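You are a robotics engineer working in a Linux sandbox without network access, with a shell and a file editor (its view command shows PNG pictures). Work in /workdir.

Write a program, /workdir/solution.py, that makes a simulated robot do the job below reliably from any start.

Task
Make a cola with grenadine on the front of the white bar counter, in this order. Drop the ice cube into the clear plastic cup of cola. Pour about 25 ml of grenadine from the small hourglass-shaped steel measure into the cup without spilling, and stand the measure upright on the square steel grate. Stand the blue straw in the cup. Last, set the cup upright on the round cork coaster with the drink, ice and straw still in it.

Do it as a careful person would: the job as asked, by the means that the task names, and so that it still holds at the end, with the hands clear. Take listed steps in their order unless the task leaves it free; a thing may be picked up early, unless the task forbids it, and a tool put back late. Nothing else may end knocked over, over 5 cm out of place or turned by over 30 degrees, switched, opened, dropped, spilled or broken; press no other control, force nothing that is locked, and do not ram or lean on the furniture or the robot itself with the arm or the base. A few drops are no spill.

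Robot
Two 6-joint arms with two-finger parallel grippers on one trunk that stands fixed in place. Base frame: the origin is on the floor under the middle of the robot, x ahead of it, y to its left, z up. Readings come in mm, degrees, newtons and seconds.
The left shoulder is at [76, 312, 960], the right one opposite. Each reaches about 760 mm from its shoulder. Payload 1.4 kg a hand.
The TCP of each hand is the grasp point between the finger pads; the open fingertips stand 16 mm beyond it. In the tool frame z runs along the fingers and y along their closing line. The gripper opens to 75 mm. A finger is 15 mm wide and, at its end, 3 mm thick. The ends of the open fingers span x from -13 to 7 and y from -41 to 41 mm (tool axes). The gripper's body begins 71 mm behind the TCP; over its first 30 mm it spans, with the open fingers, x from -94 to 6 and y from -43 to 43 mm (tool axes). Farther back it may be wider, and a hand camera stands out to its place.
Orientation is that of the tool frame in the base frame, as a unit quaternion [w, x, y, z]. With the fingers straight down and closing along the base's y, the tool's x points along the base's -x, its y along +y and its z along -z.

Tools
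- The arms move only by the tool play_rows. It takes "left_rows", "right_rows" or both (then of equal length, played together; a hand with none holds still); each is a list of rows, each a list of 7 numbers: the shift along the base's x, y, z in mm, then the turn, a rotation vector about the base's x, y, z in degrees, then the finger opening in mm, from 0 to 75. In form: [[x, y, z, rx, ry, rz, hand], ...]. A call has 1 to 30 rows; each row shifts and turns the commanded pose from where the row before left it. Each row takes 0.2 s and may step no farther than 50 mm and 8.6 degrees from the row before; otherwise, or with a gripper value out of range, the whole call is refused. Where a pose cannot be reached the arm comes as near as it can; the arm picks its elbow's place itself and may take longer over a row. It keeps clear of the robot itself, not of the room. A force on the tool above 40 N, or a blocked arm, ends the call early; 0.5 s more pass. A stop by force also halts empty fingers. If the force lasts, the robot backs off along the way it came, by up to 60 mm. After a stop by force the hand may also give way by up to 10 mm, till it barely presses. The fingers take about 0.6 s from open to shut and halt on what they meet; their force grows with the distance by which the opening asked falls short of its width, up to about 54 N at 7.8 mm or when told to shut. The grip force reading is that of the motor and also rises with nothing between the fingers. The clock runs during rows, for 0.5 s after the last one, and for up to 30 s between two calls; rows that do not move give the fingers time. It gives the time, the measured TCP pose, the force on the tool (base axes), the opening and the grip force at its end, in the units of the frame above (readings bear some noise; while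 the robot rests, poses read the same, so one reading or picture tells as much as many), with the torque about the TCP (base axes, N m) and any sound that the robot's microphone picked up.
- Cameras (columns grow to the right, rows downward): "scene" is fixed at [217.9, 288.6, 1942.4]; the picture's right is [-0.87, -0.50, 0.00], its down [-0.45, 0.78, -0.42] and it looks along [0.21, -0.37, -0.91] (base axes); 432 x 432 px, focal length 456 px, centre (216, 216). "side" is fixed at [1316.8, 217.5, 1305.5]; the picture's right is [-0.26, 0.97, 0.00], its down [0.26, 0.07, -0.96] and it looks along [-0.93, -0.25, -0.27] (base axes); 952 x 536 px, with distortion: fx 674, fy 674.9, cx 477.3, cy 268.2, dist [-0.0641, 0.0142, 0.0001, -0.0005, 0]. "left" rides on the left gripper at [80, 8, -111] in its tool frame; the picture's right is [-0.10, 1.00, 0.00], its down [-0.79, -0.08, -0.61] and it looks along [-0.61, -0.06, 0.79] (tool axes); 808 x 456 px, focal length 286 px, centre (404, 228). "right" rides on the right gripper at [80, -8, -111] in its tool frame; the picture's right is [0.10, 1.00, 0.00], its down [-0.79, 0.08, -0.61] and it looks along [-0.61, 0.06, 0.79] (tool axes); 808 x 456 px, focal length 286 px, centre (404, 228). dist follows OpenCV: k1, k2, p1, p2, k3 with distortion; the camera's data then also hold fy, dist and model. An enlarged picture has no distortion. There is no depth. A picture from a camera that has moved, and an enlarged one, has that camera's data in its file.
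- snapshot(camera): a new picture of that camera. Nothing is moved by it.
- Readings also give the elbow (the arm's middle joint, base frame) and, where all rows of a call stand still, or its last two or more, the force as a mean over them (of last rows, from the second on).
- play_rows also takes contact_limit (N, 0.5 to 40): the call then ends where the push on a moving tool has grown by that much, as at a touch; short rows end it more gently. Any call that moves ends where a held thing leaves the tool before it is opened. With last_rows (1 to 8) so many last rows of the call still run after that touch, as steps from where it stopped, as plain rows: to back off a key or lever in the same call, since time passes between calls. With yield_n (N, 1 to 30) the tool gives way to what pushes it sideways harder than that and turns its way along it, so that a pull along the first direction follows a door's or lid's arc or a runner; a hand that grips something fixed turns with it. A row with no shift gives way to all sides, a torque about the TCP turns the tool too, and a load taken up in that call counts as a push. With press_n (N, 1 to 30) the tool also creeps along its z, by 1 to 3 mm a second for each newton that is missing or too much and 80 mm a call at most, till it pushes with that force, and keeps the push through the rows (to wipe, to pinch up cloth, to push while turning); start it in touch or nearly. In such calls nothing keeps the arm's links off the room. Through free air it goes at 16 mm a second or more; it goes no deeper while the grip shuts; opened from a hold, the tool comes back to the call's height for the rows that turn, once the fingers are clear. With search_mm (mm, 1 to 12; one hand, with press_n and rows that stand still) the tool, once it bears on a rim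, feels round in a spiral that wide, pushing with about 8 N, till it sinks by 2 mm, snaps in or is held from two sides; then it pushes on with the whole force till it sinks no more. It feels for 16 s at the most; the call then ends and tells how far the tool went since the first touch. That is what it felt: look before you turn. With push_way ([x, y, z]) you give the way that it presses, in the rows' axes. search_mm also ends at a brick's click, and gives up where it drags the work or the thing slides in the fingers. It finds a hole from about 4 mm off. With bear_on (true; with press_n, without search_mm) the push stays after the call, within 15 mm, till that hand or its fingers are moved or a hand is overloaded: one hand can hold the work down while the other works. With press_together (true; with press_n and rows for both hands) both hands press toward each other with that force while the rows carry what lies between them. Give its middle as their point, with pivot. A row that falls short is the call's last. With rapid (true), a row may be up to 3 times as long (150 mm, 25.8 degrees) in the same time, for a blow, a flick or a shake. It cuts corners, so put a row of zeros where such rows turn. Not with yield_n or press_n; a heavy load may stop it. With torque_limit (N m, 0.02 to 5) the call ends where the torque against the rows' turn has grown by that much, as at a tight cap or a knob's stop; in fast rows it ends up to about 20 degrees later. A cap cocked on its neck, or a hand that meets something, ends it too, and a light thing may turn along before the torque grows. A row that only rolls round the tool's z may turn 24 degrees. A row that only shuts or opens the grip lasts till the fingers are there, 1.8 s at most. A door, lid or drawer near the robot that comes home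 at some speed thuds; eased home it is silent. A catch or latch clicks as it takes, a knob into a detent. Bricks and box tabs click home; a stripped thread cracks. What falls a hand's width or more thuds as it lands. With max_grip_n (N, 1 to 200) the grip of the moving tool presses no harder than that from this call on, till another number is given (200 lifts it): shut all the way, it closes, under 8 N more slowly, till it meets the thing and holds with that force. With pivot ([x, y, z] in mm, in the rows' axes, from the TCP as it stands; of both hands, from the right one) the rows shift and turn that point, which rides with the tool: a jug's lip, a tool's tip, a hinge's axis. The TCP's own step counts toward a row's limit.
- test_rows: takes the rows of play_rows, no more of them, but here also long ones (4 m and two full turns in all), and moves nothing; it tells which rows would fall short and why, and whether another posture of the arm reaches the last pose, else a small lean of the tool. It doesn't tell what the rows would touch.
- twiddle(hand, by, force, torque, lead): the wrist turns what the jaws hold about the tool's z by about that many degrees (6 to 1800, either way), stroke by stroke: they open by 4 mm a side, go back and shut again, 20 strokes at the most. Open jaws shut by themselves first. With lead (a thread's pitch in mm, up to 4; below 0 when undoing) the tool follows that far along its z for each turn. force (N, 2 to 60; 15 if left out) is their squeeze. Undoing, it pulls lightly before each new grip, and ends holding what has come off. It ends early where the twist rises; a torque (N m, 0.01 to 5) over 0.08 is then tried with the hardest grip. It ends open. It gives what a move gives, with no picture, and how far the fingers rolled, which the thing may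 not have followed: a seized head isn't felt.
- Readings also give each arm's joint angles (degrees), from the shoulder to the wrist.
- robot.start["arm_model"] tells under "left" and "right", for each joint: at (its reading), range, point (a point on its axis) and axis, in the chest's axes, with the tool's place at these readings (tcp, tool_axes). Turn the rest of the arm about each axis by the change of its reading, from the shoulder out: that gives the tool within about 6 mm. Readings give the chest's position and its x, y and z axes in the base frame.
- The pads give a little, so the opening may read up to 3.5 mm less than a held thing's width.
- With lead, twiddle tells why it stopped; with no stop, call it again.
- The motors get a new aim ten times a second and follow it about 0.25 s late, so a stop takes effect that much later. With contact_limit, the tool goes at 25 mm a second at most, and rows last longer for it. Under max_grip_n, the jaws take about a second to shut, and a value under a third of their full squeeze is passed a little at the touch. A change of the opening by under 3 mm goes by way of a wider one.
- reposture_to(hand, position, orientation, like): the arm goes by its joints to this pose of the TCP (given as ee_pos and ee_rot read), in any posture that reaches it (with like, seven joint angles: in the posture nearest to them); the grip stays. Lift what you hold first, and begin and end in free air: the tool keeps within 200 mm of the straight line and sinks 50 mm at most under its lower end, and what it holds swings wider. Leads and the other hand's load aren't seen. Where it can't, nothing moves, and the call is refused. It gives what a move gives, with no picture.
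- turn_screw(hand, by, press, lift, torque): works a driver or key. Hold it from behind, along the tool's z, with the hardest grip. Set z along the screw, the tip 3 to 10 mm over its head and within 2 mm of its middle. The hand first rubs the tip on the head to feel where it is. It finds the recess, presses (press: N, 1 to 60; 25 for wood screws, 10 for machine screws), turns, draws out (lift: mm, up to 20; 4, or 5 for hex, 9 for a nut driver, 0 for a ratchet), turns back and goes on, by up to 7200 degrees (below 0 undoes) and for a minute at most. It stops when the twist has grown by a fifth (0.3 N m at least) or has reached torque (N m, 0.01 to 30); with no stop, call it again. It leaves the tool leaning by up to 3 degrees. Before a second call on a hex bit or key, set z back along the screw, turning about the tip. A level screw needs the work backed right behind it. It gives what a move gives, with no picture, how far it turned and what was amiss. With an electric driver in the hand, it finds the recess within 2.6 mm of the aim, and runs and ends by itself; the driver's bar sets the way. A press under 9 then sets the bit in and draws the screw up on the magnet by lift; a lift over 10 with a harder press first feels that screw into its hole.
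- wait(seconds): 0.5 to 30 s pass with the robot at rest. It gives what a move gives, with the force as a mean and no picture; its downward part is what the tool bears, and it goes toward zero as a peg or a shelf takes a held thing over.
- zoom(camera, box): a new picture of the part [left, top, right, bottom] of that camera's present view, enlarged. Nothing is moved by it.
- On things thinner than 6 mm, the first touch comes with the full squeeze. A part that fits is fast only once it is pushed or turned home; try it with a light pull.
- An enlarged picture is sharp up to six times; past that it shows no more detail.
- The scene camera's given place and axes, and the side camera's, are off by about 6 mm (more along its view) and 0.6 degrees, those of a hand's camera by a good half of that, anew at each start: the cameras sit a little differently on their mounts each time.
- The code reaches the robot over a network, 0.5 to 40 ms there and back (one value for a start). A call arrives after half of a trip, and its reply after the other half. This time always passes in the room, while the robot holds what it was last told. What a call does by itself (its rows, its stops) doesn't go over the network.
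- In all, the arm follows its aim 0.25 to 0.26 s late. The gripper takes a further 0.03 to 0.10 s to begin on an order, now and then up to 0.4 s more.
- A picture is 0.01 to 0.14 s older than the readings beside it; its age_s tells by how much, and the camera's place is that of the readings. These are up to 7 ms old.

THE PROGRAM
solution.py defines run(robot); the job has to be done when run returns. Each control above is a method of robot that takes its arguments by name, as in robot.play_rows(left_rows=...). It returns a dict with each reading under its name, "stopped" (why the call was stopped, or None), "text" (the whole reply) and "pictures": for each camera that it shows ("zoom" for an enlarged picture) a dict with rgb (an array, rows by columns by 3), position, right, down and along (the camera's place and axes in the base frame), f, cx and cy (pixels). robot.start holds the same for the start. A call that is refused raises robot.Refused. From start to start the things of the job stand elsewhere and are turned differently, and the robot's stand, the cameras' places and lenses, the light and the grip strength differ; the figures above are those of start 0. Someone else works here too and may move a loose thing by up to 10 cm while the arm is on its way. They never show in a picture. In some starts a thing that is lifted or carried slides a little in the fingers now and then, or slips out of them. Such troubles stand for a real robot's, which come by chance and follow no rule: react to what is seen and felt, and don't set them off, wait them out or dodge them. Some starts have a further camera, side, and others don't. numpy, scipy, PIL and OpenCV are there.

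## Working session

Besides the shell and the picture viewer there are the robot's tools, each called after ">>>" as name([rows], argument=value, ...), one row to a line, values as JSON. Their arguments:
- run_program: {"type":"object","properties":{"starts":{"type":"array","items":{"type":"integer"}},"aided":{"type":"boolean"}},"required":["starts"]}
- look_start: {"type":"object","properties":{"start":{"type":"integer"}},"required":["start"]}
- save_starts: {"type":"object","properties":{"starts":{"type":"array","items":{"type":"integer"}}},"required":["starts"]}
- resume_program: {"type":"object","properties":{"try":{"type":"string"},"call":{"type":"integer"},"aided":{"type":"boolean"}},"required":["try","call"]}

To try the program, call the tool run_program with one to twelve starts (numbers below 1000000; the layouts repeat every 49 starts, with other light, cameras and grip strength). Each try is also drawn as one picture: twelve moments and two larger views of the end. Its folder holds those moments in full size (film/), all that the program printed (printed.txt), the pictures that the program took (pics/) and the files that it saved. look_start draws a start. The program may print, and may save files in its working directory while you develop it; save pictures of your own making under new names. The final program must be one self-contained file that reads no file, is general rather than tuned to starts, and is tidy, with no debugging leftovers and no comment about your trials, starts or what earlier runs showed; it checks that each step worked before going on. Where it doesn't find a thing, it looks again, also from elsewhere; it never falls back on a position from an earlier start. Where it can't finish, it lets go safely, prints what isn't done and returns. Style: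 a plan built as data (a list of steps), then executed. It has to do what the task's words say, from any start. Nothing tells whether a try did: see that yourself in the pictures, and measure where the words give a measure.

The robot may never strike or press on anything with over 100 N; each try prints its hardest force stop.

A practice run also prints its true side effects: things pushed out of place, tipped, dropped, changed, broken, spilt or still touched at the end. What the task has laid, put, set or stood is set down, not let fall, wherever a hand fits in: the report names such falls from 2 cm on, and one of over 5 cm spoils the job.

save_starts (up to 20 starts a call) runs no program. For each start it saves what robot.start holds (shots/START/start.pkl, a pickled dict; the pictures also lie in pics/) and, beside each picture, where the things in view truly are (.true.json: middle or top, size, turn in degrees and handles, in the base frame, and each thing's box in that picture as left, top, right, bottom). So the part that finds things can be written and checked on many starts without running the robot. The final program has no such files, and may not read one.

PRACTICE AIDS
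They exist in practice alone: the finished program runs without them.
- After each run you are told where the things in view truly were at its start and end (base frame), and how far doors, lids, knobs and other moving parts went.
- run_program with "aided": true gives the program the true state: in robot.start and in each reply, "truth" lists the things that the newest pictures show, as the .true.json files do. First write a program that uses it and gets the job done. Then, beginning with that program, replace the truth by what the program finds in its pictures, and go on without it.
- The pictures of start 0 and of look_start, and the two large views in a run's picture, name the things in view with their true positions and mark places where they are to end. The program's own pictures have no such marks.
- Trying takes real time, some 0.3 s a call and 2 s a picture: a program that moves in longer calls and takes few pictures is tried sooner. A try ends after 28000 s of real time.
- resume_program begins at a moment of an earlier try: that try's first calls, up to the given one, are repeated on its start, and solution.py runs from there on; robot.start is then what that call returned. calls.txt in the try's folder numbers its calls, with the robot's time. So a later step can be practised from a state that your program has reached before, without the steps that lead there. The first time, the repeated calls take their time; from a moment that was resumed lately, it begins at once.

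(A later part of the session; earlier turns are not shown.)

```bash
cd /workdir/dev; cat p1_geometry.py p2_vision.py
```

```text
"""Make a cola with grenadine: ice, grenadine, straw, and the cup onto the coaster.

Lengths are in mm and angles in degrees. Poses are 4 x 4 matrices in the base frame,
and most functions take whole stacks of them.
"""
import itertools
from collections.abc import Callable
from contextlib import suppress
from dataclasses import dataclass
from functools import cached_property

import cv2
import numpy as np
from scipy.optimize import least_squares
from scipy.spatial.transform import Rotation

X, Y, Z = range(3)
UP = np.array([0.0, 0.0, 1.0])
SIDES = ("left", "right")
COUNTER = 900.0
RANDOM = np.random.default_rng(0)


class Setback(Exception):
    """A step went wrong in a way that another attempt may mend."""


# ---------------------------------------------------------------- geometry

def about(axis, angle):
    """Turn about a coordinate axis."""
    angle = np.radians(angle)
    pose = np.tile(np.eye(4), np.shape(angle) + (1, 1))
    i, j = (axis + 1) % 3, (axis + 2) % 3
    pose[..., i, i] = pose[..., j, j] = np.cos(angle)
    pose[..., j, i], pose[..., i, j] = np.sin(angle), -np.sin(angle)
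    return pose


def shift(offset):
    pose = np.tile(np.eye(4), np.shape(offset)[:-1] + (1, 1))
    pose[..., :3, 3] = offset
    return pose


def motion(six):
    """Pose from a shift and a rotation vector."""
    six = np.asarray(six, float)
    pose = shift(six[..., :3])
    turns = Rotation.from_rotvec(six[..., 3:].reshape(-1, 3), degrees=True)
    pose[..., :3, :3] = turns.as_matrix().reshape(six.shape[:-1] + (3, 3))
    return pose


def pointing(heading, pitch):
    """The tool's attitude with its fingers level, pointing this way and so far below the horizon."""
    return about(Z, heading) @ about(Y, 90 + pitch)


def place(pose):
    return pose[..., :3, 3]


def apply(pose, points):
    return points @ np.swapaxes(pose[..., :3, :3], -1, -2) + pose[..., None, :3, 3]


def difference(new, old):
    """Shift and rotation vector, in base axes, that lead from old to new."""
    turn = new[..., :3, :3] @ np.swapaxes(old[..., :3, :3], -1, -2)
    vector = Rotation.from_matrix(turn.reshape(-1, 3, 3)).as_rotvec(degrees=True)
    return np.concatenate([place(new) - place(old), vector.reshape(turn.shape[:-1])], -1)


def moved(pose, six):
    """The inverse of difference."""
    result = motion(six) @ pose
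    result[..., :3, 3] = place(pose) + np.asarray(six)[..., :3]
    return result


def length(vector):
    return np.linalg.norm(vector, axis=-1)


def bearing(vector):
    return np.degrees(np.arctan2(vector[..., Y], vector[..., X]))


def grid(*choices):
    """Every combination of some lists of numbers, as one array for each list."""
    return [np.ravel(axis).astype(float) for axis in np.meshgrid(*choices, indexing="ij")]


def vectors(x, y, z):
    return np.stack(np.broadcast_arrays(x, y, z), -1).astype(float)


def climb(score, cover, tries, rounds):
    """The offset that maximises score, found by sampling from a covariance and narrowing it."""
    mean, least = np.zeros(len(cover)), cover / 2500
    for _ in range(rounds):
        offsets = RANDOM.multivariate_normal(mean, cover, tries, check_valid="ignore")
        scores = np.concatenate([score(part) for part in np.array_split(offsets, tries // 400 + 1)])
        best = offsets[np.argsort(-scores)[:max(15, tries // 50)]]
        mean, cover = best.mean(0), 1.4 * np.cov(best.T) + least
    return mean, cover


# -------------------------------------------------------------- kinematics

UPPER_ARM, FOREARM, FOREARM_BEND, WRIST, SHOULDER = 264.0, 252.24, 13.76, 73.9, 20.0
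TOOL = np.array([44.0, 0.0, 166.4])
JOINT_AXES = (Z, Y, Y, Y, X, Z)
JOINT_LOW = np.array([-148.0, -88.0, FOREARM_BEND + 12, -88.0, 2.0, -118.0])
JOINT_HIGH = np.array([173.0, 118.0, 175.0, 88.0, 178.0, 118.0])
LINK_MASSES = ((1, (0, 0, 130), 1.3), (2, (-40, 0, 130), 1.0), (3, (0, 0, 40), 0.45),
               (4, (0, 0, 20), 0.4), (5, (0, 0, 80), 0.7))


def reach_for(out, up):
    """The shoulder's angle and the elbow's bend that bring the wrist to a point; NaN where it is too far."""
    cosine = (out ** 2 + up ** 2 - UPPER_ARM ** 2 - FOREARM ** 2) / (2 * UPPER_ARM * FOREARM)
    bend = np.arccos(np.where(np.abs(cosine) <= 1, cosine, np.nan))
    lag = np.arctan2(FOREARM * np.sin(bend), UPPER_ARM + FOREARM * np.cos(bend))
    return np.degrees(np.arctan2(out, up) - lag), np.degrees(bend)


class Chain:
    """The kinematics of one arm."""

    def __init__(self, side, chest):
        self.mirror = mirror = 1 if side == "right" else -1
        self.signs = np.array([mirror, 1, 1, 1, mirror, mirror])
        self.root = np.asarray(chest, float) + (60, -300 * mirror, 0)

    def frames(self, joints):
        """The frame after each joint, and the tool's."""
        angles = (np.asarray(joints, float) - (0, 0, 0, 0, 90, 0)) * self.signs
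        bend = np.radians(FOREARM_BEND)
        links = (self.root, (SHOULDER, 0, 0), (0, 0, UPPER_ARM),
                 (-FOREARM * np.sin(bend), 0, FOREARM * np.cos(bend)), (0, 0, WRIST), (0, 0, 0))
        frames = [np.eye(4)]
        for index, (link, axis) in enumerate(zip(links, JOINT_AXES)):
            frames.append(frames[-1] @ shift(link) @ about(axis, angles[..., index]))
        return frames[1:] + [frames[-1] @ shift(TOOL)]

    def tool(self, joints):
        return self.frames(joints)[-1]

    def solve(self, pose):
        """Joint angles for a pose of the tool; NaN where it is too far."""
        wrist = place(pose) - pose[..., :3, :3] @ TOOL - self.root
        swing = bearing(wrist)
        local = about(Z, -swing) @ pose
        yaw = np.degrees(np.arcsin(np.clip(-local[..., 1, 2], -1, 1)))
        pitch = np.arctan2(local[..., 0, 2], local[..., 2, 2]) % (2 * np.pi)
        rest = about(X, -yaw) @ about(Y, -np.degrees(pitch)) @ local
        out = length(wrist[..., :2]) - SHOULDER - WRIST * np.sin(pitch)
        up = wrist[..., 2] - WRIST * np.cos(pitch)
        shoulder, bend = reach_for(out, up)
        elbow = bend + FOREARM_BEND
        angles = np.stack([swing, shoulder, elbow, np.degrees(pitch) - shoulder - elbow,
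                           yaw, bearing(rest[..., :2, 0])], -1)
        return angles * self.signs + (0, 0, 0, 0, 90, 0)

    def torques(self, joints):
        """What gravity exerts on each joint, in N m."""
        frames = self.frames(joints)
        torques = np.zeros(np.shape(joints))
        for link, centre, mass in LINK_MASSES:
            point = apply(frames[link], np.array([centre], float))[..., 0, :]
            for joint in range(link + 1):
                moment = np.cross(point - place(frames[joint]), -9.81e-3 * mass * UP)
                torques[..., joint] += (moment * frames[joint][..., :3, JOINT_AXES[joint]]).sum(-1)
        return torques * self.signs


def joint_room(joints):
    """Degrees left to the nearest joint limit; negative where the pose can't be reached."""
    return np.nan_to_num(np.minimum(joints - JOINT_LOW, JOINT_HIGH - joints).min(-1), nan=-99)


# ------------------------------------------------------------------ shapes

def ring(radius, height, count=36):
    angle = np.linspace(0, 2 * np.pi, count + 1)
    return np.c_[radius * np.cos(angle), radius * np.sin(angle), np.full(count + 1, height)]


def cone(*sections):
    return np.vstack([ring(radius, height) for radius, height in sections])


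def block(size, rounding=0.0):
    """Points whose hull is a box with rounded edges that stands on the origin."""
    ways = np.array([way for way in itertools.product((-1, 0, 1), repeat=3) if any(way)], float)
    corners = np.array(list(itertools.product((-1, 1), repeat=3))) * (np.divide(size, 2) - rounding)
    ball = rounding * ways / length(ways)[:, None]
    return (corners[:, None] + ball).reshape(-1, 3) + UP * size[Z] / 2


def along_line(line, count):
    """Evenly spread points on a polyline, and its direction there."""
    steps = np.diff(line, axis=0) + 1e-9
    way = np.r_[0, np.cumsum(length(steps))]
    stations = (np.arange(count) + 0.5) / count * way[-1]
    index = np.searchsorted(way, stations) - 1
    directions = steps[index] / length(steps[index])[:, None]
    return line[index] + directions * (stations - way[index])[:, None], directions


@dataclass(frozen=True, eq=False)
class Shape:
    """A thing, in a frame at the middle of its foot."""
    name: str
    solids: tuple           # convex point clouds
    lines: tuple = ()       # edges that show besides their silhouettes
    profile: tuple = ()     # of a round thing: its wall as a line of (radius, height)
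    symmetry: float = 0     # of an angular thing: the turn after which it looks the same
    mouth: tuple = ()       # edges that show from above only

    @cached_property
    def cloud(self):
        return np.vstack(self.solids)

    @cached_property
    def height(self):
        return self.cloud[:, Z].max()

    @cached_property
    def probes(self):
        """Points on its surface, for finding what it would bump into."""
        if self.profile:
            wall = np.array(self.profile, float)
            return np.vstack([ring(radius, height, 10) for radius, height in np.r_[wall, along_line(wall, 8)[0]]])
        half = self.cloud.max(0)
        return np.array(list(itertools.product(np.linspace(-half[X], half[X], int(half[X] / 6)),
                                               (-half[Y], half[Y]), (0, half[Z]))))

    def distance(self, points):
        """How far points in its frame are from it."""
        if not self.profile:
            middle = UP * self.height / 2
            beyond = np.abs(points - middle) - (self.cloud.max(0) - middle)
            return length(np.maximum(beyond, 0)) + np.minimum(beyond.max(-1), 0)
        radius, height, squares = np.hypot(points[..., X], points[..., Y]), points[..., Z], []
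        for (r0, z0), (r1, z1) in zip(self.profile, self.profile[1:]):
            dr, dz = r1 - r0, z1 - z0
            share = np.clip(((radius - r0) * dr + (height - z0) * dz) / (dr * dr + dz * dz), 0, 1)
            squares.append((radius - r0 - share * dr) ** 2 + (height - z0 - share * dz) ** 2)
        return np.sqrt(np.min(squares, 0))

    def outline(self, view, pose):
        """Points and directions of the edges that a view shows."""
        eye = place(np.linalg.inv(pose) @ view.pose)
        lines = self.lines + (self.mouth if eye[Z] > 120 else ())
        count = 160 // len(lines + self.solids)
        pieces, nearer = [along_line(line, count) for line in lines], []
        for solid in sorted(self.solids, key=lambda one: length(one.mean(0) - eye)):
            corners = np.nan_to_num(view.project(apply(pose, solid))).astype(np.float32)
            hull = cv2.convexHull(corners, returnPoints=False).ravel()
            points, directions = along_line(solid[np.r_[hull, hull[0]]], count)
            shown = [all(cv2.pointPolygonTest(other, pixel, False) < 0 for other in nearer)
                     for pixel in np.nan_to_num(view.project(apply(pose, points))).tolist()]
            pieces.append((points[shown], directions[shown]))
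            nearer.append(corners[hull])
        return [np.vstack(part) for part in zip(*pieces)]


CUP_HEIGHT, CUP_LIP, CUP_WALL, CUP_FOOT = 82.0, 41.5, 38.4, 29.0
MEASURE_HEIGHT, MEASURE_RIM, MEASURE_WAIST, MEASURE_FOOT = 88.0, 21.7, (8.5, 35.0), 19.0
ICE_SIZE, STRAW_LENGTH, STRAW_WIDTH = 25.0, 150.0, 7.0

ICE = Shape("ice cube", (block((26, 26, 24), 4),), symmetry=90)
CUP = Shape("cup", (cone((CUP_FOOT, 1), (CUP_WALL, 79), (CUP_LIP, 81)),), (ring(CUP_LIP - 1, 81),),
            ((0, 0), (CUP_FOOT, 0), (CUP_WALL, CUP_HEIGHT - 1), (CUP_LIP, CUP_HEIGHT - 1)))
MEASURE = Shape("measure", (cone((MEASURE_FOOT, 0), MEASURE_WAIST), cone(MEASURE_WAIST, (MEASURE_RIM, MEASURE_HEIGHT))),
                profile=((MEASURE_FOOT, 0), MEASURE_WAIST, (MEASURE_RIM, MEASURE_HEIGHT), (0, MEASURE_HEIGHT)),
                mouth=(ring(MEASURE_RIM - 0.5, MEASURE_HEIGHT),))
GRATE = Shape("grate", (block((136, 136, 14)),), symmetry=90)
STRAW = Shape("straw", (block((STRAW_LENGTH, STRAW_WIDTH, STRAW_WIDTH), 3.3),), symmetry=180)
COASTER = Shape("coaster", (cone((50, 0), (50, 6)),), profile=((50, 0), (50, 6), (0, 6)))


# ------------------------------------------------------------------ vision

def blur(image, sigma):
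    return cv2.GaussianBlur(image, (0, 0), sigma)


def sample(image, pixels, mode=cv2.INTER_LINEAR):
    pixels = np.nan_to_num(pixels, nan=-9).astype(np.float32)
    return cv2.remap(image, pixels[..., 0], pixels[..., 1], mode)


def edge_field(logs, free):
    """Edge directions as doubled angles, of length 1 on clear edges and 0 on plain ground."""
    smooth = blur(logs, 0.9)
    dx, dy = (cv2.Sobel(smooth, cv2.CV_32F, *order, scale=1 / 8) for order in ((1, 0), (0, 1)))
    power = (dx * dx + dy * dy).sum(2)
    scale = free / (power + 5 * np.median(power) + 1e-4)
    return np.dstack([(dy * dy - dx * dx).sum(2) * scale, -2 * (dx * dy).sum(2) * scale])


class View:
    """A picture with its camera. free marks the pixels that the robot doesn't cover."""

    def __init__(self, picture, pose):
        self.rgb, self.focal, self.pose = picture["rgb"], picture["f"], pose
        self.centre = np.array([picture["cx"], picture["cy"]]) - 0.5
        self.free = np.ones(self.rgb.shape[:2], np.uint8)
        self._fields = {}

    def pixels(self, local):
        depth = np.where(local[..., 2:] > 5, local[..., 2:], np.nan)
        return self.centre + self.focal * local[..., :2] / depth

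    def project(self, points, pose=None):
        return self.pixels(apply(np.linalg.inv(self.pose if pose is None else pose), points))

    def onto(self, pixels, height, pose=None):
        """Where the rays of these pixels meet a level plane."""
        pose = self.pose if pose is None else pose
        flat = (pixels - self.centre) / self.focal
        rays = np.concatenate([flat, np.ones_like(flat[..., :1])], -1) @ pose[:3, :3].T
        return place(pose) + rays * ((height - pose[Z, 3]) / rays[..., Z])[..., None]

    def cover(self, cloud, mask):
        """Blank the hull of these points in a mask."""
        pixels = self.project(cloud)
        pixels = np.clip(pixels[np.isfinite(pixels).all(1)], -9000, 9000)
        if len(pixels) > 2:
            cv2.fillConvexPoly(mask, cv2.convexHull(pixels.astype(np.int32)), 0)

    @cached_property
    def logs(self):
        return np.log(self.rgb.astype(np.float32) + 8)

    def field(self, sigma):
        """The edge field, smoothed over so many pixels."""
        if sigma not in self._fields:
            field = blur(self.field(0), sigma) if sigma else edge_field(self.logs, self.free)
            self._fields[sigma] = field / (0.15 + 0.85 * length(field)[..., None]) if sigma > 2 else field
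        return self._fields[sigma]

    def agreement(self, outline, poses, sigma):
        """How well an outline at each of these poses lies on the picture's edges, up to 1."""
        points, directions = outline
        local = np.linalg.inv(self.pose) @ poses
        pixels = self.pixels(apply(local, points))
        dx, dy = np.nan_to_num(self.pixels(apply(local, points + directions)) - pixels).transpose(2, 0, 1)
        field = sample(self.field(sigma), pixels)
        match = (field[..., 0] * (dx * dx - dy * dy) + field[..., 1] * 2 * dx * dy) / (dx * dx + dy * dy + 1e-3)
        shown = sample(self.free, pixels, cv2.INTER_NEAREST).sum(1)
        return match.sum(1) / np.maximum(shown, 0.5 * len(points))


def camera_pose(picture):
    """The pose that a picture states for its camera."""
    pose = shift(picture["position"])
    axes = np.array([picture["right"], picture["down"], picture["along"]]).T
    pose[:3, :3] = Rotation.from_matrix(axes).as_matrix()
    return pose


def fit(views, shape, start, spread, pivot=None, caution=0.0):
    """Move a shape, about the pivot's axes, till it matches the views. Gives its pose and score."""
    axes, spread, best = start if pivot is None else pivot, np.asarray(spread), np.zeros((1, 6))

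    def poses(offsets):
        return axes @ motion(offsets) @ np.linalg.inv(axes) @ start

    def match(offsets):
        return np.mean([view.agreement(outline, poses(offsets), sigma)
                        for view, outline, sigma in zip(views, outlines, sigmas)], 0)

    def score(offsets):
        return match(best + offsets) - caution * np.log1p(length(2 * (best + offsets) / (spread + 1e-3)) ** 2)

    for coarse, reach, tries in ((True, spread, 900), (False, np.minimum(spread, 2), 250)):
        outlines = [shape.outline(view, poses(best)[0]) for view in views]
        widths = [view.focal / length(place(start) - place(view.pose)) for view in views]
        sigmas = [max(1, round(1.5 * width)) if coarse else 1 for width in widths]
        best = best + climb(score, np.diag(reach) ** 2, tries, 5)[0]
    return poses(best)[0], match(best)[0]


class TopView:
    """The front of the counter as seen from straight above, made from a view of the scene camera."""
    CORNER, SIZE, STEP = np.array([300.0, -740.0]), (400, 990), 1.5

    def __init__(self, view):
        self.view = view
        cells = np.indices(self.SIZE).transpose(1, 2, 0)
        self.points = np.dstack([self.CORNER + self.STEP * cells, np.full(self.SIZE, COUNTER)])
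        self.pixels = view.project(self.points)
        shown = sample(view.free, self.pixels, cv2.INTER_NEAREST)
        logs = sample(blur(view.logs, 0.6), np.clip(self.pixels, 0, np.array(view.free.shape[::-1]) - 1))
        contrast = logs - cv2.medianBlur(np.uint8(logs * 45), 151) / np.float32(45)
        self.dark, self.warm = -contrast.mean(2), contrast[..., 0] - contrast[..., 2]
        self.edges = edge_field(logs, shown)

    def disc(self, cue, inner, outer):
        """Mean of a cue within a radius, less its mean in a band around that."""
        reach = int(outer / self.STEP) + 1
        radius = length(np.indices((2 * reach + 1,) * 2).T - reach) * self.STEP
        core, band = radius <= inner, (radius > inner + 4) & (radius <= outer)
        return cv2.filter2D(cue.astype(np.float32), -1, core / core.sum() - band / band.sum())

    def square(self, side, slack, turns):
        """How well the four edges of a square, at its best turn, fit around each spot."""
        reach = int(0.75 * side / self.STEP) + 3
        down, right = (np.indices((2 * reach + 1,) * 2) - reach) * self.STEP
        best = np.zeros(self.SIZE, np.float32)
        for start in np.linspace(0, np.pi / 2, turns, endpoint=False):
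            fits = []
            for angle in start + np.arange(4) * np.pi / 2:
                along = right * np.cos(angle) + down * np.sin(angle)
                out = down * np.cos(angle) - right * np.sin(angle)
                kernel = np.exp(-((out - side / 2) / slack) ** 2) * (np.abs(along) < 0.4 * side)
                aligned = self.edges @ np.float32([np.cos(2 * angle), np.sin(2 * angle)])
                fits.append(cv2.filter2D(aligned, -1, kernel / kernel.sum()))
            best = np.maximum(best, np.mean(fits, 0) + np.min(fits, 0))
        return best

    def likeness(self, shape):
        """A map of how much each spot resembles a shape, and the height at which that shows."""
        black = np.clip(self.dark - 0.5, 0, 0.6) / 0.6
        if shape is CUP:
            return self.disc(black, 26, 40), 15
        if shape is MEASURE:
            return self.disc(black, 19, 30), 85
        if shape is COASTER:
            return self.disc(np.clip(self.warm, 0, 0.3) / 0.3, 47, 62), 6
        if shape is STRAW:
            blue = self.disc(np.clip(-self.warm, 0, 0.5) / 0.5, 3, 12)
            return np.tanh(30 * blur(np.clip(blue - 0.15, 0, 1), 27)) / 2, 4
        if shape is GRATE:
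            grey = np.clip(blur(self.dark, 2), 0, 0.15) / 0.15
            return self.disc(grey, 68, 110) + self.disc(length(self.edges), 68, 110), 10
        return self.square(29, 2.5, 6), 12

    def guesses(self, shape, others):
        """The likeliest places of a shape on the counter, each with its likeness."""
        likeness, height = self.likeness(shape)
        vacant = self.view.free.copy()
        for other, pose in others.items():
            self.view.cover(apply(pose, other.cloud), vacant)
        peaks = np.argwhere((likeness == cv2.dilate(likeness, np.ones((17, 17))))
                            & (sample(vacant, self.pixels, cv2.INTER_NEAREST) > 0))
        for row, column in peaks[np.argsort(-likeness[tuple(peaks.T)])[:8 if shape is ICE else 3]]:
            spot = self.view.onto(self.pixels[row, column], COUNTER + height)
            yield shift((*spot[:2], COUNTER)), likeness[row, column]

    def match(self, shape, pose):
        """The best pose of a shape near a guess, and how well its outline fits there."""
        if shape.symmetry:
            turned = pose @ about(Z, np.arange(0, shape.symmetry, 3))
            scores = [self.view.agreement(shape.outline(self.view, one), one[None], 4) for one in turned]
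            pose = turned[np.argmax(scores)]
        spread = {ICE: (5, 5, 0, 0, 0, 15), GRATE: (12, 12, 0, 0, 0, 4), STRAW: (30, 3, 0, 0, 0, 2)}
        return fit([self.view], shape, pose, spread.get(shape, (5, 5, 0, 0, 0, 0)))


class Drink:
    """What a close-up from above shows in the cup."""
    ML_PER_MM = 2.35        # of the level, with the ice in
    LIP = Shape("cup's lip", (), (ring(CUP_LIP, CUP_HEIGHT - 1, 72),))

    def __init__(self, view, cup):
        self.view, self.cup = view, fit([view], self.LIP, shift(place(cup)), (0.7, 0.7, 0, 0, 0, 0))[0]
        self.grey = blur(view.logs.mean(2), 1.2)

    def seen(self, image, points):
        return sample(image, self.view.project(apply(self.cup, points)))

    def level(self):
        """The height at which the far wall turns from dark to light."""
        heights = np.arange(0, 50, 0.25)
        wall = vectors(CUP_FOOT - 2 + (CUP_WALL - CUP_FOOT) * heights / CUP_HEIGHT, 0, heights)
        away = bearing(place(self.cup) - place(self.view.pose))
        profile = np.median(np.exp(self.seen(self.grey, apply(about(Z, away + np.arange(-70, 71, 4)), wall))), 0)
        return heights[np.argmax(profile > (profile[:8].mean() + profile[-20:].mean()) / 2)]

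    def ice(self):
        """Where the cube lies, from the cup's middle, and how many square mm of it show through the mouth."""
        spots = vectors(*grid(*[range(-26, 27)] * 2), 20)
        spots = spots[length(spots[:, :2]) < 26]
        mouth = self.view.onto(self.view.project(apply(self.cup, spots)), self.cup[Z, 3] + CUP_HEIGHT)
        spots = spots[length((mouth - place(self.cup))[:, :2]) < CUP_WALL - 3]
        grey = self.seen(self.grey, spots[None])[0]
        light = np.clip((grey - np.percentile(grey, 10) - 0.6) / 0.3, -1, 1)
        middles = vectors(*grid(*[range(-14, 15, 2)] * 2), 20)
        middles = middles[length(middles[:, :2]) < 15]
        areas = (length(middles[:, None] - spots) < 14) @ light
        return middles[np.argmax(areas), :2], areas.max()

    def straw(self):
        """The pose of a straw that stands on the cup's floor and leans on its rim, or None."""
        blue = self.view.logs[..., 2] - self.view.logs[..., 0]
        blue = blur(np.clip(blue - np.median(blue), 0, 0.5) / 0.5, 2)
        stations = np.linspace(40, 175, 46)
        weights = np.where(stations < STRAW_LENGTH, 1, -1) / (stations < STRAW_LENGTH).sum()

        def poses(values):
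            foot = vectors(values[:, 0], values[:, 1], 4)
            axis = apply(about(Z, values[:, 2]), np.array([[CUP_WALL - 4, 0, CUP_HEIGHT]]))[:, 0] - foot
            return shift(foot) @ about(Z, bearing(axis)) @ about(Y, -np.degrees(np.arcsin(axis[:, Z] / length(axis))))

        def score(values):
            outside = np.maximum(0, length(values[:, :2]) - CUP_FOOT + 3)
            return self.seen(blue, apply(poses(values), vectors(stations, 0, 0))) @ weights - 0.1 * outside

        guesses = np.column_stack(grid(range(-24, 25, 4), range(-24, 25, 4), range(0, 360, 5)))
        guess = guesses[np.argmax(score(guesses))]
        best = guess + climb(lambda offsets: score(guess + offsets), np.diag([9.0, 9, 16]), 300, 4)[0][None]
        self.straw_score = score(best)[0]
        if score(best)[0] < 0.5:
            return None
        return self.cup @ poses(best)[0] @ shift((STRAW_LENGTH / 2, 0, -STRAW_WIDTH / 2))
```

```bash
cd /workdir/dev; cat p3_calib.py p4_arm.py
```

```text
# ------------------------------------------------------------- calibration

# Sections of a finger in the tool frame: z, least x, thickness. Its straight edge is at x = 7.
FINGER = np.array([(16, -5, 3), (4, -15, 6), (-17, -35, 13), (-35, -55, 22), (-50, -90, 33), (-71, -94, 33)])
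PALM = block((100, 90, 50)) + (-44, 0, -111)
TIP_EDGE = np.array([(-9.7, 37.5, 8.4), (-3.7, 37.5, 16.2), (7, 37.5, 16), (7, 40.4, 15.5), (7, 43.1, 1)])
TIPS = Shape("open fingertips", (), (TIP_EDGE, TIP_EDGE * (1, -1, 1)))
FLAT_DEPTH = 380.0      # of the plain band along the counter's front


def finger(opening, side, slack=0.0):
    """Corners of the finger on the tool's +y (side 1) or -y (side -1)."""
    return np.array([(x, side * (opening / 2 + y), z + slack) for z, least, thickness in FINGER
                     for x in (least - slack, 7 + slack) for y in (-slack, thickness + slack)])


@dataclass
class Sighting:
    """Where a hand's camera truly was, as told by the counter's pattern."""
    joints: np.ndarray
    pose: np.ndarray
    weights: np.ndarray     # whitens an error of pose
    scene: np.ndarray       # the pose of the scene camera that was assumed
    coupling: np.ndarray    # how pose would change with that


class Landmarks:
    """The things, and the marks printed on the counter, by which a hand's camera is located."""
    SPREAD = np.array([9.0, 9.0, 7.0, 3.0, 3.0, 3.0])

    def __init__(self, scene, things):
        self.scene = scene
        vacant = scene.free.copy()
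        for shape, pose in things.items():
            scene.cover(apply(pose, shape.cloud), vacant)
        grey = scene.logs.mean(2)
        groove = blur(grey, 3) - blur(grey, 0.9)
        field = scene.field(1)
        rows, columns = np.nonzero((groove > 0.04) & (length(field) > 0.4) & cv2.erode(vacant, np.ones((25, 25))))
        pixels = np.c_[columns, rows].astype(float)
        angles = np.arctan2(field[rows, columns, 1], field[rows, columns, 0]) / 2
        points = scene.onto(pixels, COUNTER)
        directions = scene.onto(pixels + np.c_[np.cos(angles), np.sin(angles)], COUNTER) - points
        front = min(apply(pose, shape.cloud)[:, X].min() for shape, pose in things.items())
        chosen = np.flatnonzero((points[:, X] > front + 10) & (points[:, X] < front + FLAT_DEPTH))
        chosen = RANDOM.permutation(chosen)[:900]
        self.marks = points[chosen], directions[chosen] / length(directions[chosen])[:, None]

    def visible(self, view, things):
        """Points and directions of the edges that a view should show."""
        parts = [self.marks] + [(apply(pose, points), directions @ pose[:3, :3].T) for shape, pose in things.items()
                                for points, directions in [shape.outline(view, pose)]]
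        points, directions = (np.vstack(part) for part in zip(*parts))
        rays = points - place(view.pose)
        shown = (sample(view.free, view.project(points)[None], cv2.INTER_NEAREST)[0] > 0) & (length(rays) < 650)
        shown &= RANDOM.random(len(points)) < (300 / length(rays)) ** 1.5
        return points[shown], directions[shown]

    def locate(self, view, things, doubt):
        """The true pose of a hand's view, its weights and its coupling; None if the match is poor."""
        spread, start = self.SPREAD * doubt, view.pose
        cover = np.diag(spread ** 2)
        for sigma, tries in ((7, 3000), (3, 1000), (1.5, 400), (1, 300)):
            points, directions = outline = self.visible(view, things)
            if len(points) < 100:
                return None
            drift = difference(view.pose, start)

            def score(offsets):
                worlds = view.pose @ np.linalg.inv(moved(view.pose, offsets))
                return view.agreement(outline, worlds, sigma) - 0.002 * (((offsets + drift) / spread) ** 2).sum(1)

            offset, cover = climb(score, cover, tries, 5)
            cover += np.diag(self.SPREAD * 0.012 * sigma) ** 2
            view.pose = moved(view.pose, offset)
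        view.score = view.agreement(outline, np.eye(4)[None], 1)[0]
        if view.score < 0.3:
            return None
        pixels = view.project(points)
        normals = (view.project(points + directions) - pixels)[:, ::-1] * (1, -1)
        normals /= length(normals)[:, None] + 1e-6
        steps, source = np.eye(6) / 100, self.scene.project(points)
        own = view.project(points, moved(view.pose, steps))
        lent = np.array([view.project(self.scene.onto(source, points[:, Z], pose))
                         for pose in moved(self.scene.pose, steps)])
        own, lent = (100 * ((shifted - pixels) * normals).sum(2).T for shifted in (own, lent))
        coupling = -np.linalg.lstsq(own, lent, rcond=1e-4)[0]
        cover = np.linalg.inv(own.T @ own / 25 + np.diag(self.SPREAD ** -2)) + np.diag([0.6] * 3 + [0.1] * 3) ** 2
        return view.pose, np.linalg.cholesky(np.linalg.inv(cover)).T, coupling


class ArmModel:
    """How an arm truly stands at given readings: joint offsets, sag, and the seats of its root and camera."""
    OFFSETS, SAG, ROOT, SEAT = slice(0, 6), slice(6, 12), slice(12, 15), slice(15, 21)
    USUAL = np.array([0] * 6 + [0, 0.04, 0.05, 0.5, 0.6, 0.3] + [0] * 9, float)
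    DOUBT = np.array([0.7, 1, 1, 2.5, 2.5, 2.5, 0.01, 0.05, 0.05, 0.3, 0.3, 0.1, 7, 4, 3, 3, 3, 4, 0.35, 0.35, 0.35])

    def __init__(self, side, chest, mount):
        self.chain = Chain(side, chest)
        self.root, self.mount = self.chain.root, mount
        self.tips = None        # where the fingertips seem to be from the camera's stated seat
        self.sightings, self.misfits = [], np.zeros((0, 6))
        self.adopt(self.USUAL)

    def adopt(self, values):
        self.values, self.chain.root = values, self.root + values[self.ROOT]
        self.seat = self.mount @ motion(values[self.SEAT])

    def error(self, torques):
        return self.values[self.OFFSETS] + self.values[self.SAG] * torques

    def true_joints(self, readings):
        return readings + self.error(self.chain.torques(readings))

    def readings(self, joints):
        return joints - self.error(self.chain.torques(joints - self.values[self.OFFSETS]))

    def is_sure(self):
        return (length(self.misfits) < 6).sum() >= 5

    def tip_error(self):
        middle = np.array([[0.0, 0.0, 16.0]])
        return (apply(self.seat @ np.linalg.inv(self.mount) @ self.tips, middle) - middle)[0]


def calibrate(models, stated):
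    """Fit the arms to their sightings; gives the true pose of the scene camera for its stated one."""
    seen = [model for model in models if model.sightings]
    stacks = [[np.array(column) for column in zip(*(
        (one.joints, model.chain.torques(one.joints), one.pose, one.weights, one.coupling,
         difference(one.scene, stated)) for one in model.sightings))] for model in seen]

    def misfit(values):
        parts = [values[:6] / (6, 6, 12, 0.6, 0.6, 0.6)]
        for model, own, stack in zip(seen, values[6:].reshape(len(seen), -1), stacks):
            joints, torques, poses, weights, couplings, assumed = stack
            model.adopt(own)
            errors = difference(model.chain.tool(joints + model.error(torques)) @ model.seat, poses)
            errors -= np.einsum("nij,nj->ni", couplings, values[:6] - assumed)
            model.misfits = np.einsum("nij,nj->ni", weights, errors)
            parts += [model.misfits.ravel(), (own - model.USUAL) / model.DOUBT]
            if model.tips is not None:
                parts.append(model.tip_error() / 0.4)
        return np.concatenate(parts)

    values = np.concatenate([np.zeros(6)] + [model.values for model in seen])
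    for loss, scale in (("soft_l1", 2), ("cauchy", 3)):
        values = least_squares(misfit, values, loss=loss, f_scale=scale, ftol=1e-4).x
    misfit(values)
    return moved(stated, values[:6])


# -------------------------------------------------------------------- arms

OPEN = 75.0
PARK = np.array([-60.0, -10.0, 100.0, 45.0, 90.0, 0.0])
FRICTION = np.array([0.21, 0.16, 0.05, 0.16, 0.3, 0.25])     # how far each joint trails its command,
LOAD_FRICTION = np.array([0, 0.06, 0.04, 0.04, 0, 0])        # and how much more for each N m on it
PLAY = np.array([0.09, 0.04, 0.0, 0.03, 0.08, 0.02])         # how far each link trails its motor
STRETCHED = 470.0                                            # from the shoulder to the wrist
QUICK, STEADY, GENTLE = (32, 5.0), (16, 3.0), (7, 2.0)       # mm and degrees a row


def finger_probes(opening):
    points = []
    for z in (16, 10, 4, -3, -10, -18, -27, -38, -50, -66):
        least, thickness = (np.interp(-z, -FINGER[:, 0], FINGER[:, column]) for column in (1, 2))
        points += [(x, side * (opening / 2 + y), z) for x in np.linspace(least, 7, min(5, int((7 - least) / 8) + 2))
                   for y in ((0, thickness) if z < 5 else (thickness / 2,)) for side in (1, -1)]
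    return np.array(points)


def raised(joints, height):
    """Move the hand straight up by so many mm. An arm that is nearly stretched swings up instead."""
    shoulder, bend = np.radians(joints[..., 1]), np.radians(joints[..., 2] - FOREARM_BEND)
    out = UPPER_ARM * np.sin(shoulder) + FOREARM * np.sin(shoulder + bend)
    up = UPPER_ARM * np.cos(shoulder) + FOREARM * np.cos(shoulder + bend)
    longest = np.maximum(np.hypot(out, up), STRETCHED)
    out = np.minimum(out, np.sqrt(np.maximum(longest ** 2 - (up + height) ** 2, 0)))
    turns = np.subtract(reach_for(out, up + height), np.degrees([shoulder + 0 * out, bend + 0 * out]))
    return joints + np.moveaxis(turns, 0, -1) @ np.array([(0, 1, 0, -1, 0, 0), (0, 0, 1, -1, 0, 0)])


def between(first, last, count):
    """Poses on the straight way from one pose to another."""
    return moved(first, np.linspace(0, 1, count)[:, None] * difference(last, first))


class Arm:
    """One arm, steered in true coordinates although its joints are soft and its readings are off."""

    def __init__(self, robot, side):
        self.robot, self.side = robot, side
        start = robot.start
        self.nominal = Chain(side, start["chest position"])
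        self.take(start)
        self.aim = self.stated      # the commanded pose
        self.lead = np.zeros(6)     # how far the command is ahead, to overcome friction
        self.droop = np.zeros(6)    # how far the joints have lately come to rest off their goals
        mount = np.linalg.inv(self.stated) @ camera_pose(start["pictures"][side])
        self.model = ArmModel(side, start["chest position"], mount)
        self.chain = self.model.chain
        self.frame = [0, 0, *start["pictures"][side]["rgb"].shape[1::-1]]
        self.opening = OPEN
        self.grasp = None           # by which something is held,
        self.hold = None            # its pose in the tool frame,
        self.first_hold = None      # and that pose before it could slide
        across = mount[Y, 3]
        self.balls = np.array([(x, y, -88, 19) for x in (-76, -44, -12) for y in (-28, 0, 28)]
                              + [(-44, 0, z, 34) for z in (-115, -140)]
                              + [(x, across, -126, 8) for x in (5, 25, 45, 65)] + [(88, across, -122, 16)])

    def take(self, reply):
        self.reading = np.delete(reply[f"{self.side}_joint angles"], 2)
        self.width = reply[f"{self.side}_gripper_width"]
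        self.stated = shift(reply[f"{self.side}_ee_pos"])
        self.stated[:3, :3] = Rotation.from_quat(np.roll(reply[f"{self.side}_ee_rot"], -1)).as_matrix()

    @property
    def held(self):
        return self.grasp and self.grasp.shape

    @property
    def links(self):
        return self.reading - PLAY * np.tanh(self.lead / 0.1)

    @property
    def joints(self):
        return self.model.true_joints(self.links)

    @property
    def tool(self):
        return self.chain.tool(self.joints)

    def body(self, joints):
        """Centres and radii of balls that fill the arm and the hand, less the fingers."""
        frames = self.chain.frames(joints)
        shoulder, elbow, wrist, hand = (place(frame) for frame in frames[1:5])
        links = [elbow + share * (end - elbow) for end in (shoulder, wrist) for share in (0.2, 0.4, 0.6, 0.8)]
        centres = np.concatenate([apply(frames[-1], self.balls[:, :3]),
                                  np.stack(links + [elbow, wrist, hand], -2)], -2)
        return centres, np.r_[self.balls[:, 3], [34] * 8, 45, 48, 48]

    def clearance(self, joints, things, opening, held=None, hold=None):
        """The least gap to the counter and the things. The fingertips may come down to the counter."""
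        tools = self.chain.tool(joints)
        centres, radii = self.body(joints)
        fingers = apply(tools, finger_probes(opening))
        gaps = [(centres[..., Z] - radii).min(-1) - COUNTER, 4 * (fingers[..., Z].min(-1) - COUNTER) + 8]
        parts = [centres, fingers] + ([apply(tools @ hold, held.probes)] if held else [])
        if held:
            gaps.append(parts[-1][..., Z].min(-1) - COUNTER)
        points = np.concatenate(parts, -2).astype(np.float32)
        radii = np.pad(radii, (0, points.shape[-2] - len(radii)))
        for shape, pose in things.items():
            gaps.append((shape.distance(apply(np.linalg.inv(pose).astype(np.float32), points)) - radii).min(-1))
        return np.min(gaps, 0)

    def room(self, joints):
        return joint_room(joints - self.model.values[ArmModel.OFFSETS])

    def route(self, goal, things, leeway):
        """A way to a set of joint angles with that leeway, else the freest, or None. A drink stays upright."""
        def gap(joints):
            return self.clearance(joints, things, self.opening, self.held, self.hold)

        start, best, widest = self.joints, None, -leeway
        ends, spots = gap(np.array([start, goal])) - 3, place(self.chain.tool([start, goal]))
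        for rises in sorted(itertools.product((0, 25, 50, 85, 130, 190), repeat=2), key=sum):
            first, last = raised(start, np.linspace(0, rises[0], 6)), raised(goal, np.linspace(rises[1], 0, 6))
            across = np.linspace(first[-1], last[0], 24)
            if self.held in (MEASURE, CUP):
                tools = self.chain.tool(across)
                level = between(tools[0], tools[-1], len(tools))
                level[:, :3, 3] = place(tools) + (level - tools)[:, :3, :3] @ TOOL
                across = self.chain.solve(level)
            path = np.vstack([first, across, last])
            if self.room(path).min() > min(1, self.room(start) - 1):
                gaps, away = gap(path), length(place(self.chain.tool(path))[:, None] - spots)
                margin = (gaps - np.minimum(leeway, (ends + 0.15 * away).min(1))).min()
                if margin >= 0:
                    return path
                if margin > widest and gaps.min() > min(0, *ends):
                    best, widest = path, margin + 1
        return best

    def play(self, aims, **options):
        """Send the command through these poses, one a row. Gives what cut the call short, if anything."""
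        steps = difference(aims, np.concatenate([self.aim[None], aims[:-1]]))
        rows = [[*map(float, step), float(self.opening)] for step in steps]
        reply = self.robot.play_rows(**{f"{self.side}_rows": rows}, **options)
        self.take(reply)
        self.aim = aims[-1]
        trouble = reply["stopped"] or next((key for key in reply if "out of reach" in key), None)
        if trouble:
            self.resume()
        return trouble

    def resume(self):
        """After a stop the command is unknown: set it to where the hand is."""
        self.aim, self.lead, self.droop = self.stated, np.zeros(6), np.zeros(6)
        turn = np.roll(Rotation.from_matrix(self.aim[:3, :3]).as_quat(), 1)
        with suppress(self.robot.Refused):
            self.take(self.robot.reposture_to(hand=self.side, position=place(self.aim).tolist(),
                                              orientation=turn.tolist(), like=np.insert(self.reading, 2, 0).tolist()))

    def steer(self, waypoints, learn=0.5):
        """Go through true joint angles, one set a row, with the command ahead by the friction."""
        readings, torques = self.model.readings(waypoints), self.chain.torques(waypoints)
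        changes, commands = np.diff(np.vstack([self.links, readings]), axis=0), []
        for reading, change, friction in zip(readings, changes, FRICTION + LOAD_FRICTION * np.abs(torques)):
            self.lead = np.clip(self.lead + 4 * change, -friction, friction)
            commands.append(reading + self.lead + PLAY * np.tanh(self.lead / 0.1) - self.droop)
        aims = [self.aim]
        for aim in self.nominal.tool(np.clip(commands - 0.013 * torques, JOINT_LOW - 1, JOINT_HIGH + 1)):
            step = difference(aim, aims[-1])
            aims += list(between(aims[-1], aim, 2 + int(max(length(step[:3]) / 49, length(step[3:]) / 8.5)))[1:])
        for first in range(1, len(aims), 30):
            if trouble := self.play(np.array(aims[first:first + 30])):
                raise Setback(f"the {self.side} arm was stopped ({trouble})")
        self.droop = np.clip(self.droop + learn * (self.links - readings[-1]), -1.5, 1.5)
        if self.grasp and not self.grasp.holds(self.width):
            raise Setback(f"the {self.held.name} has slipped from the fingers")

    def follow(self, path, pace):
        """Run along a path of true joint angles, easing in and out."""
        path = np.vstack([self.joints, path])
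        tools = self.chain.tool(path)
        steps = difference(tools[1:], tools[:-1])
        rows = np.r_[0, np.cumsum(np.max([length(steps[:, :3]) / pace[0], length(steps[:, 3:]) / pace[1],
                                          np.abs(np.diff(path, axis=0)).max(1) / 8], 0) + 1e-6)]
        calls = int(rows[-1] / 25) + 1
        count = int(rows[-1] / calls) + 4
        speeds = np.minimum(np.minimum(np.arange(count), np.arange(count)[::-1]) + 0.5, 3)
        for call in range(calls):
            stations = (call + np.cumsum(speeds) / speeds.sum()) * rows[-1] / calls
            self.steer(np.column_stack([np.interp(stations, rows, column) for column in path.T]))

    def settle(self, joints, tolerance=2.2):
        """Take up what the hand has fallen short by."""
        for _ in range(4):
            if length(place(self.tool) - place(self.chain.tool(joints))) > tolerance:
                self.steer(joints[None], learn=0.3)

    def travel(self, goal, things, leeway=22):
        path = self.route(goal, things, leeway)
        if path is None:
            raise Setback(f"the {self.side} arm has no free way")
        self.follow(path, STEADY if self.held in (MEASURE, CUP) else QUICK)

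    def lower(self, joints):
        """Come down onto a pose, and past it if need be, till the hand is borne. Gives the height of that over it."""
        self.follow(raised(joints, 7)[None], GENTLE)
        self.settle(raised(joints, 7), 3)
        goal = self.chain.tool(joints)[Z, 3]
        for height in np.arange(2.0, -26, -3):
            self.steer(raised(joints, height)[None], learn=0)
            if self.tool[Z, 3] - goal - height > 4.5:
                return self.tool[Z, 3] - goal
        raise Setback(f"the {self.side} hand feels nothing below it")

    def withdraw(self, things):
        """Take the empty hand back or up, whichever is freer."""
        steps = np.arange(6.0, 61, 6)
        backs = [self.chain.solve(self.tool @ shift(vectors(0, 0, -share * steps))) for share in (1, 0.7, 0)]
        paths = np.array([raised(back, share * steps) for back, share in zip(backs, (0.1, 0.7, 1))])
        paths = paths[self.room(paths).min(1) > min(0, self.room(self.joints) - 1)]
        if len(paths):
            gaps = np.minimum(self.clearance(paths, things, self.opening), 15)
            self.follow(paths[np.argmax(gaps.mean(1) + gaps.min(1))], STEADY)

    def grip(self, opening, force=200):
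        self.opening = opening
        for _ in range(2):
            if not self.play(np.array([self.aim] * (1 if opening else 4)), max_grip_n=force):
                return

    def hide(self, view):
        """Mark in a view what this arm covers."""
        for side in (1, -1):
            view.cover(apply(self.tool, finger(self.width, side, 2)), view.free)
        view.cover(apply(self.tool, PALM), view.free)
        if length(place(view.pose) - place(self.tool)) > 200:
            for centre, radius in zip(*self.body(self.joints)):
                view.cover(centre + cone((0.8, -1), (1.2, 0), (0.8, 1)) * radius, view.free)

    def picture(self, box=None):
        return self.robot.zoom(camera=self.side, box=box or self.frame)["pictures"]["zoom"]

    def look(self):
        view = View(self.picture(), self.tool @ self.model.seat)
        self.hide(view)
        return view

    def sight_tips(self):
        """Find the open fingertips in the hand's picture, which tells how the camera sits."""
        blank = View(self.robot.start["pictures"][self.side], self.model.mount)
        pixels = blank.project(np.vstack(TIPS.lines))
        view = View(self.picture([*map(int, pixels.min(0) - 30), *map(int, pixels.max(0) + 30)]), self.model.mount)
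        tips, score = fit([view], TIPS, np.eye(4), (4, 3, 4, 0, 0, 0))
        if score > 0.6:
            self.model.tips = tips
```

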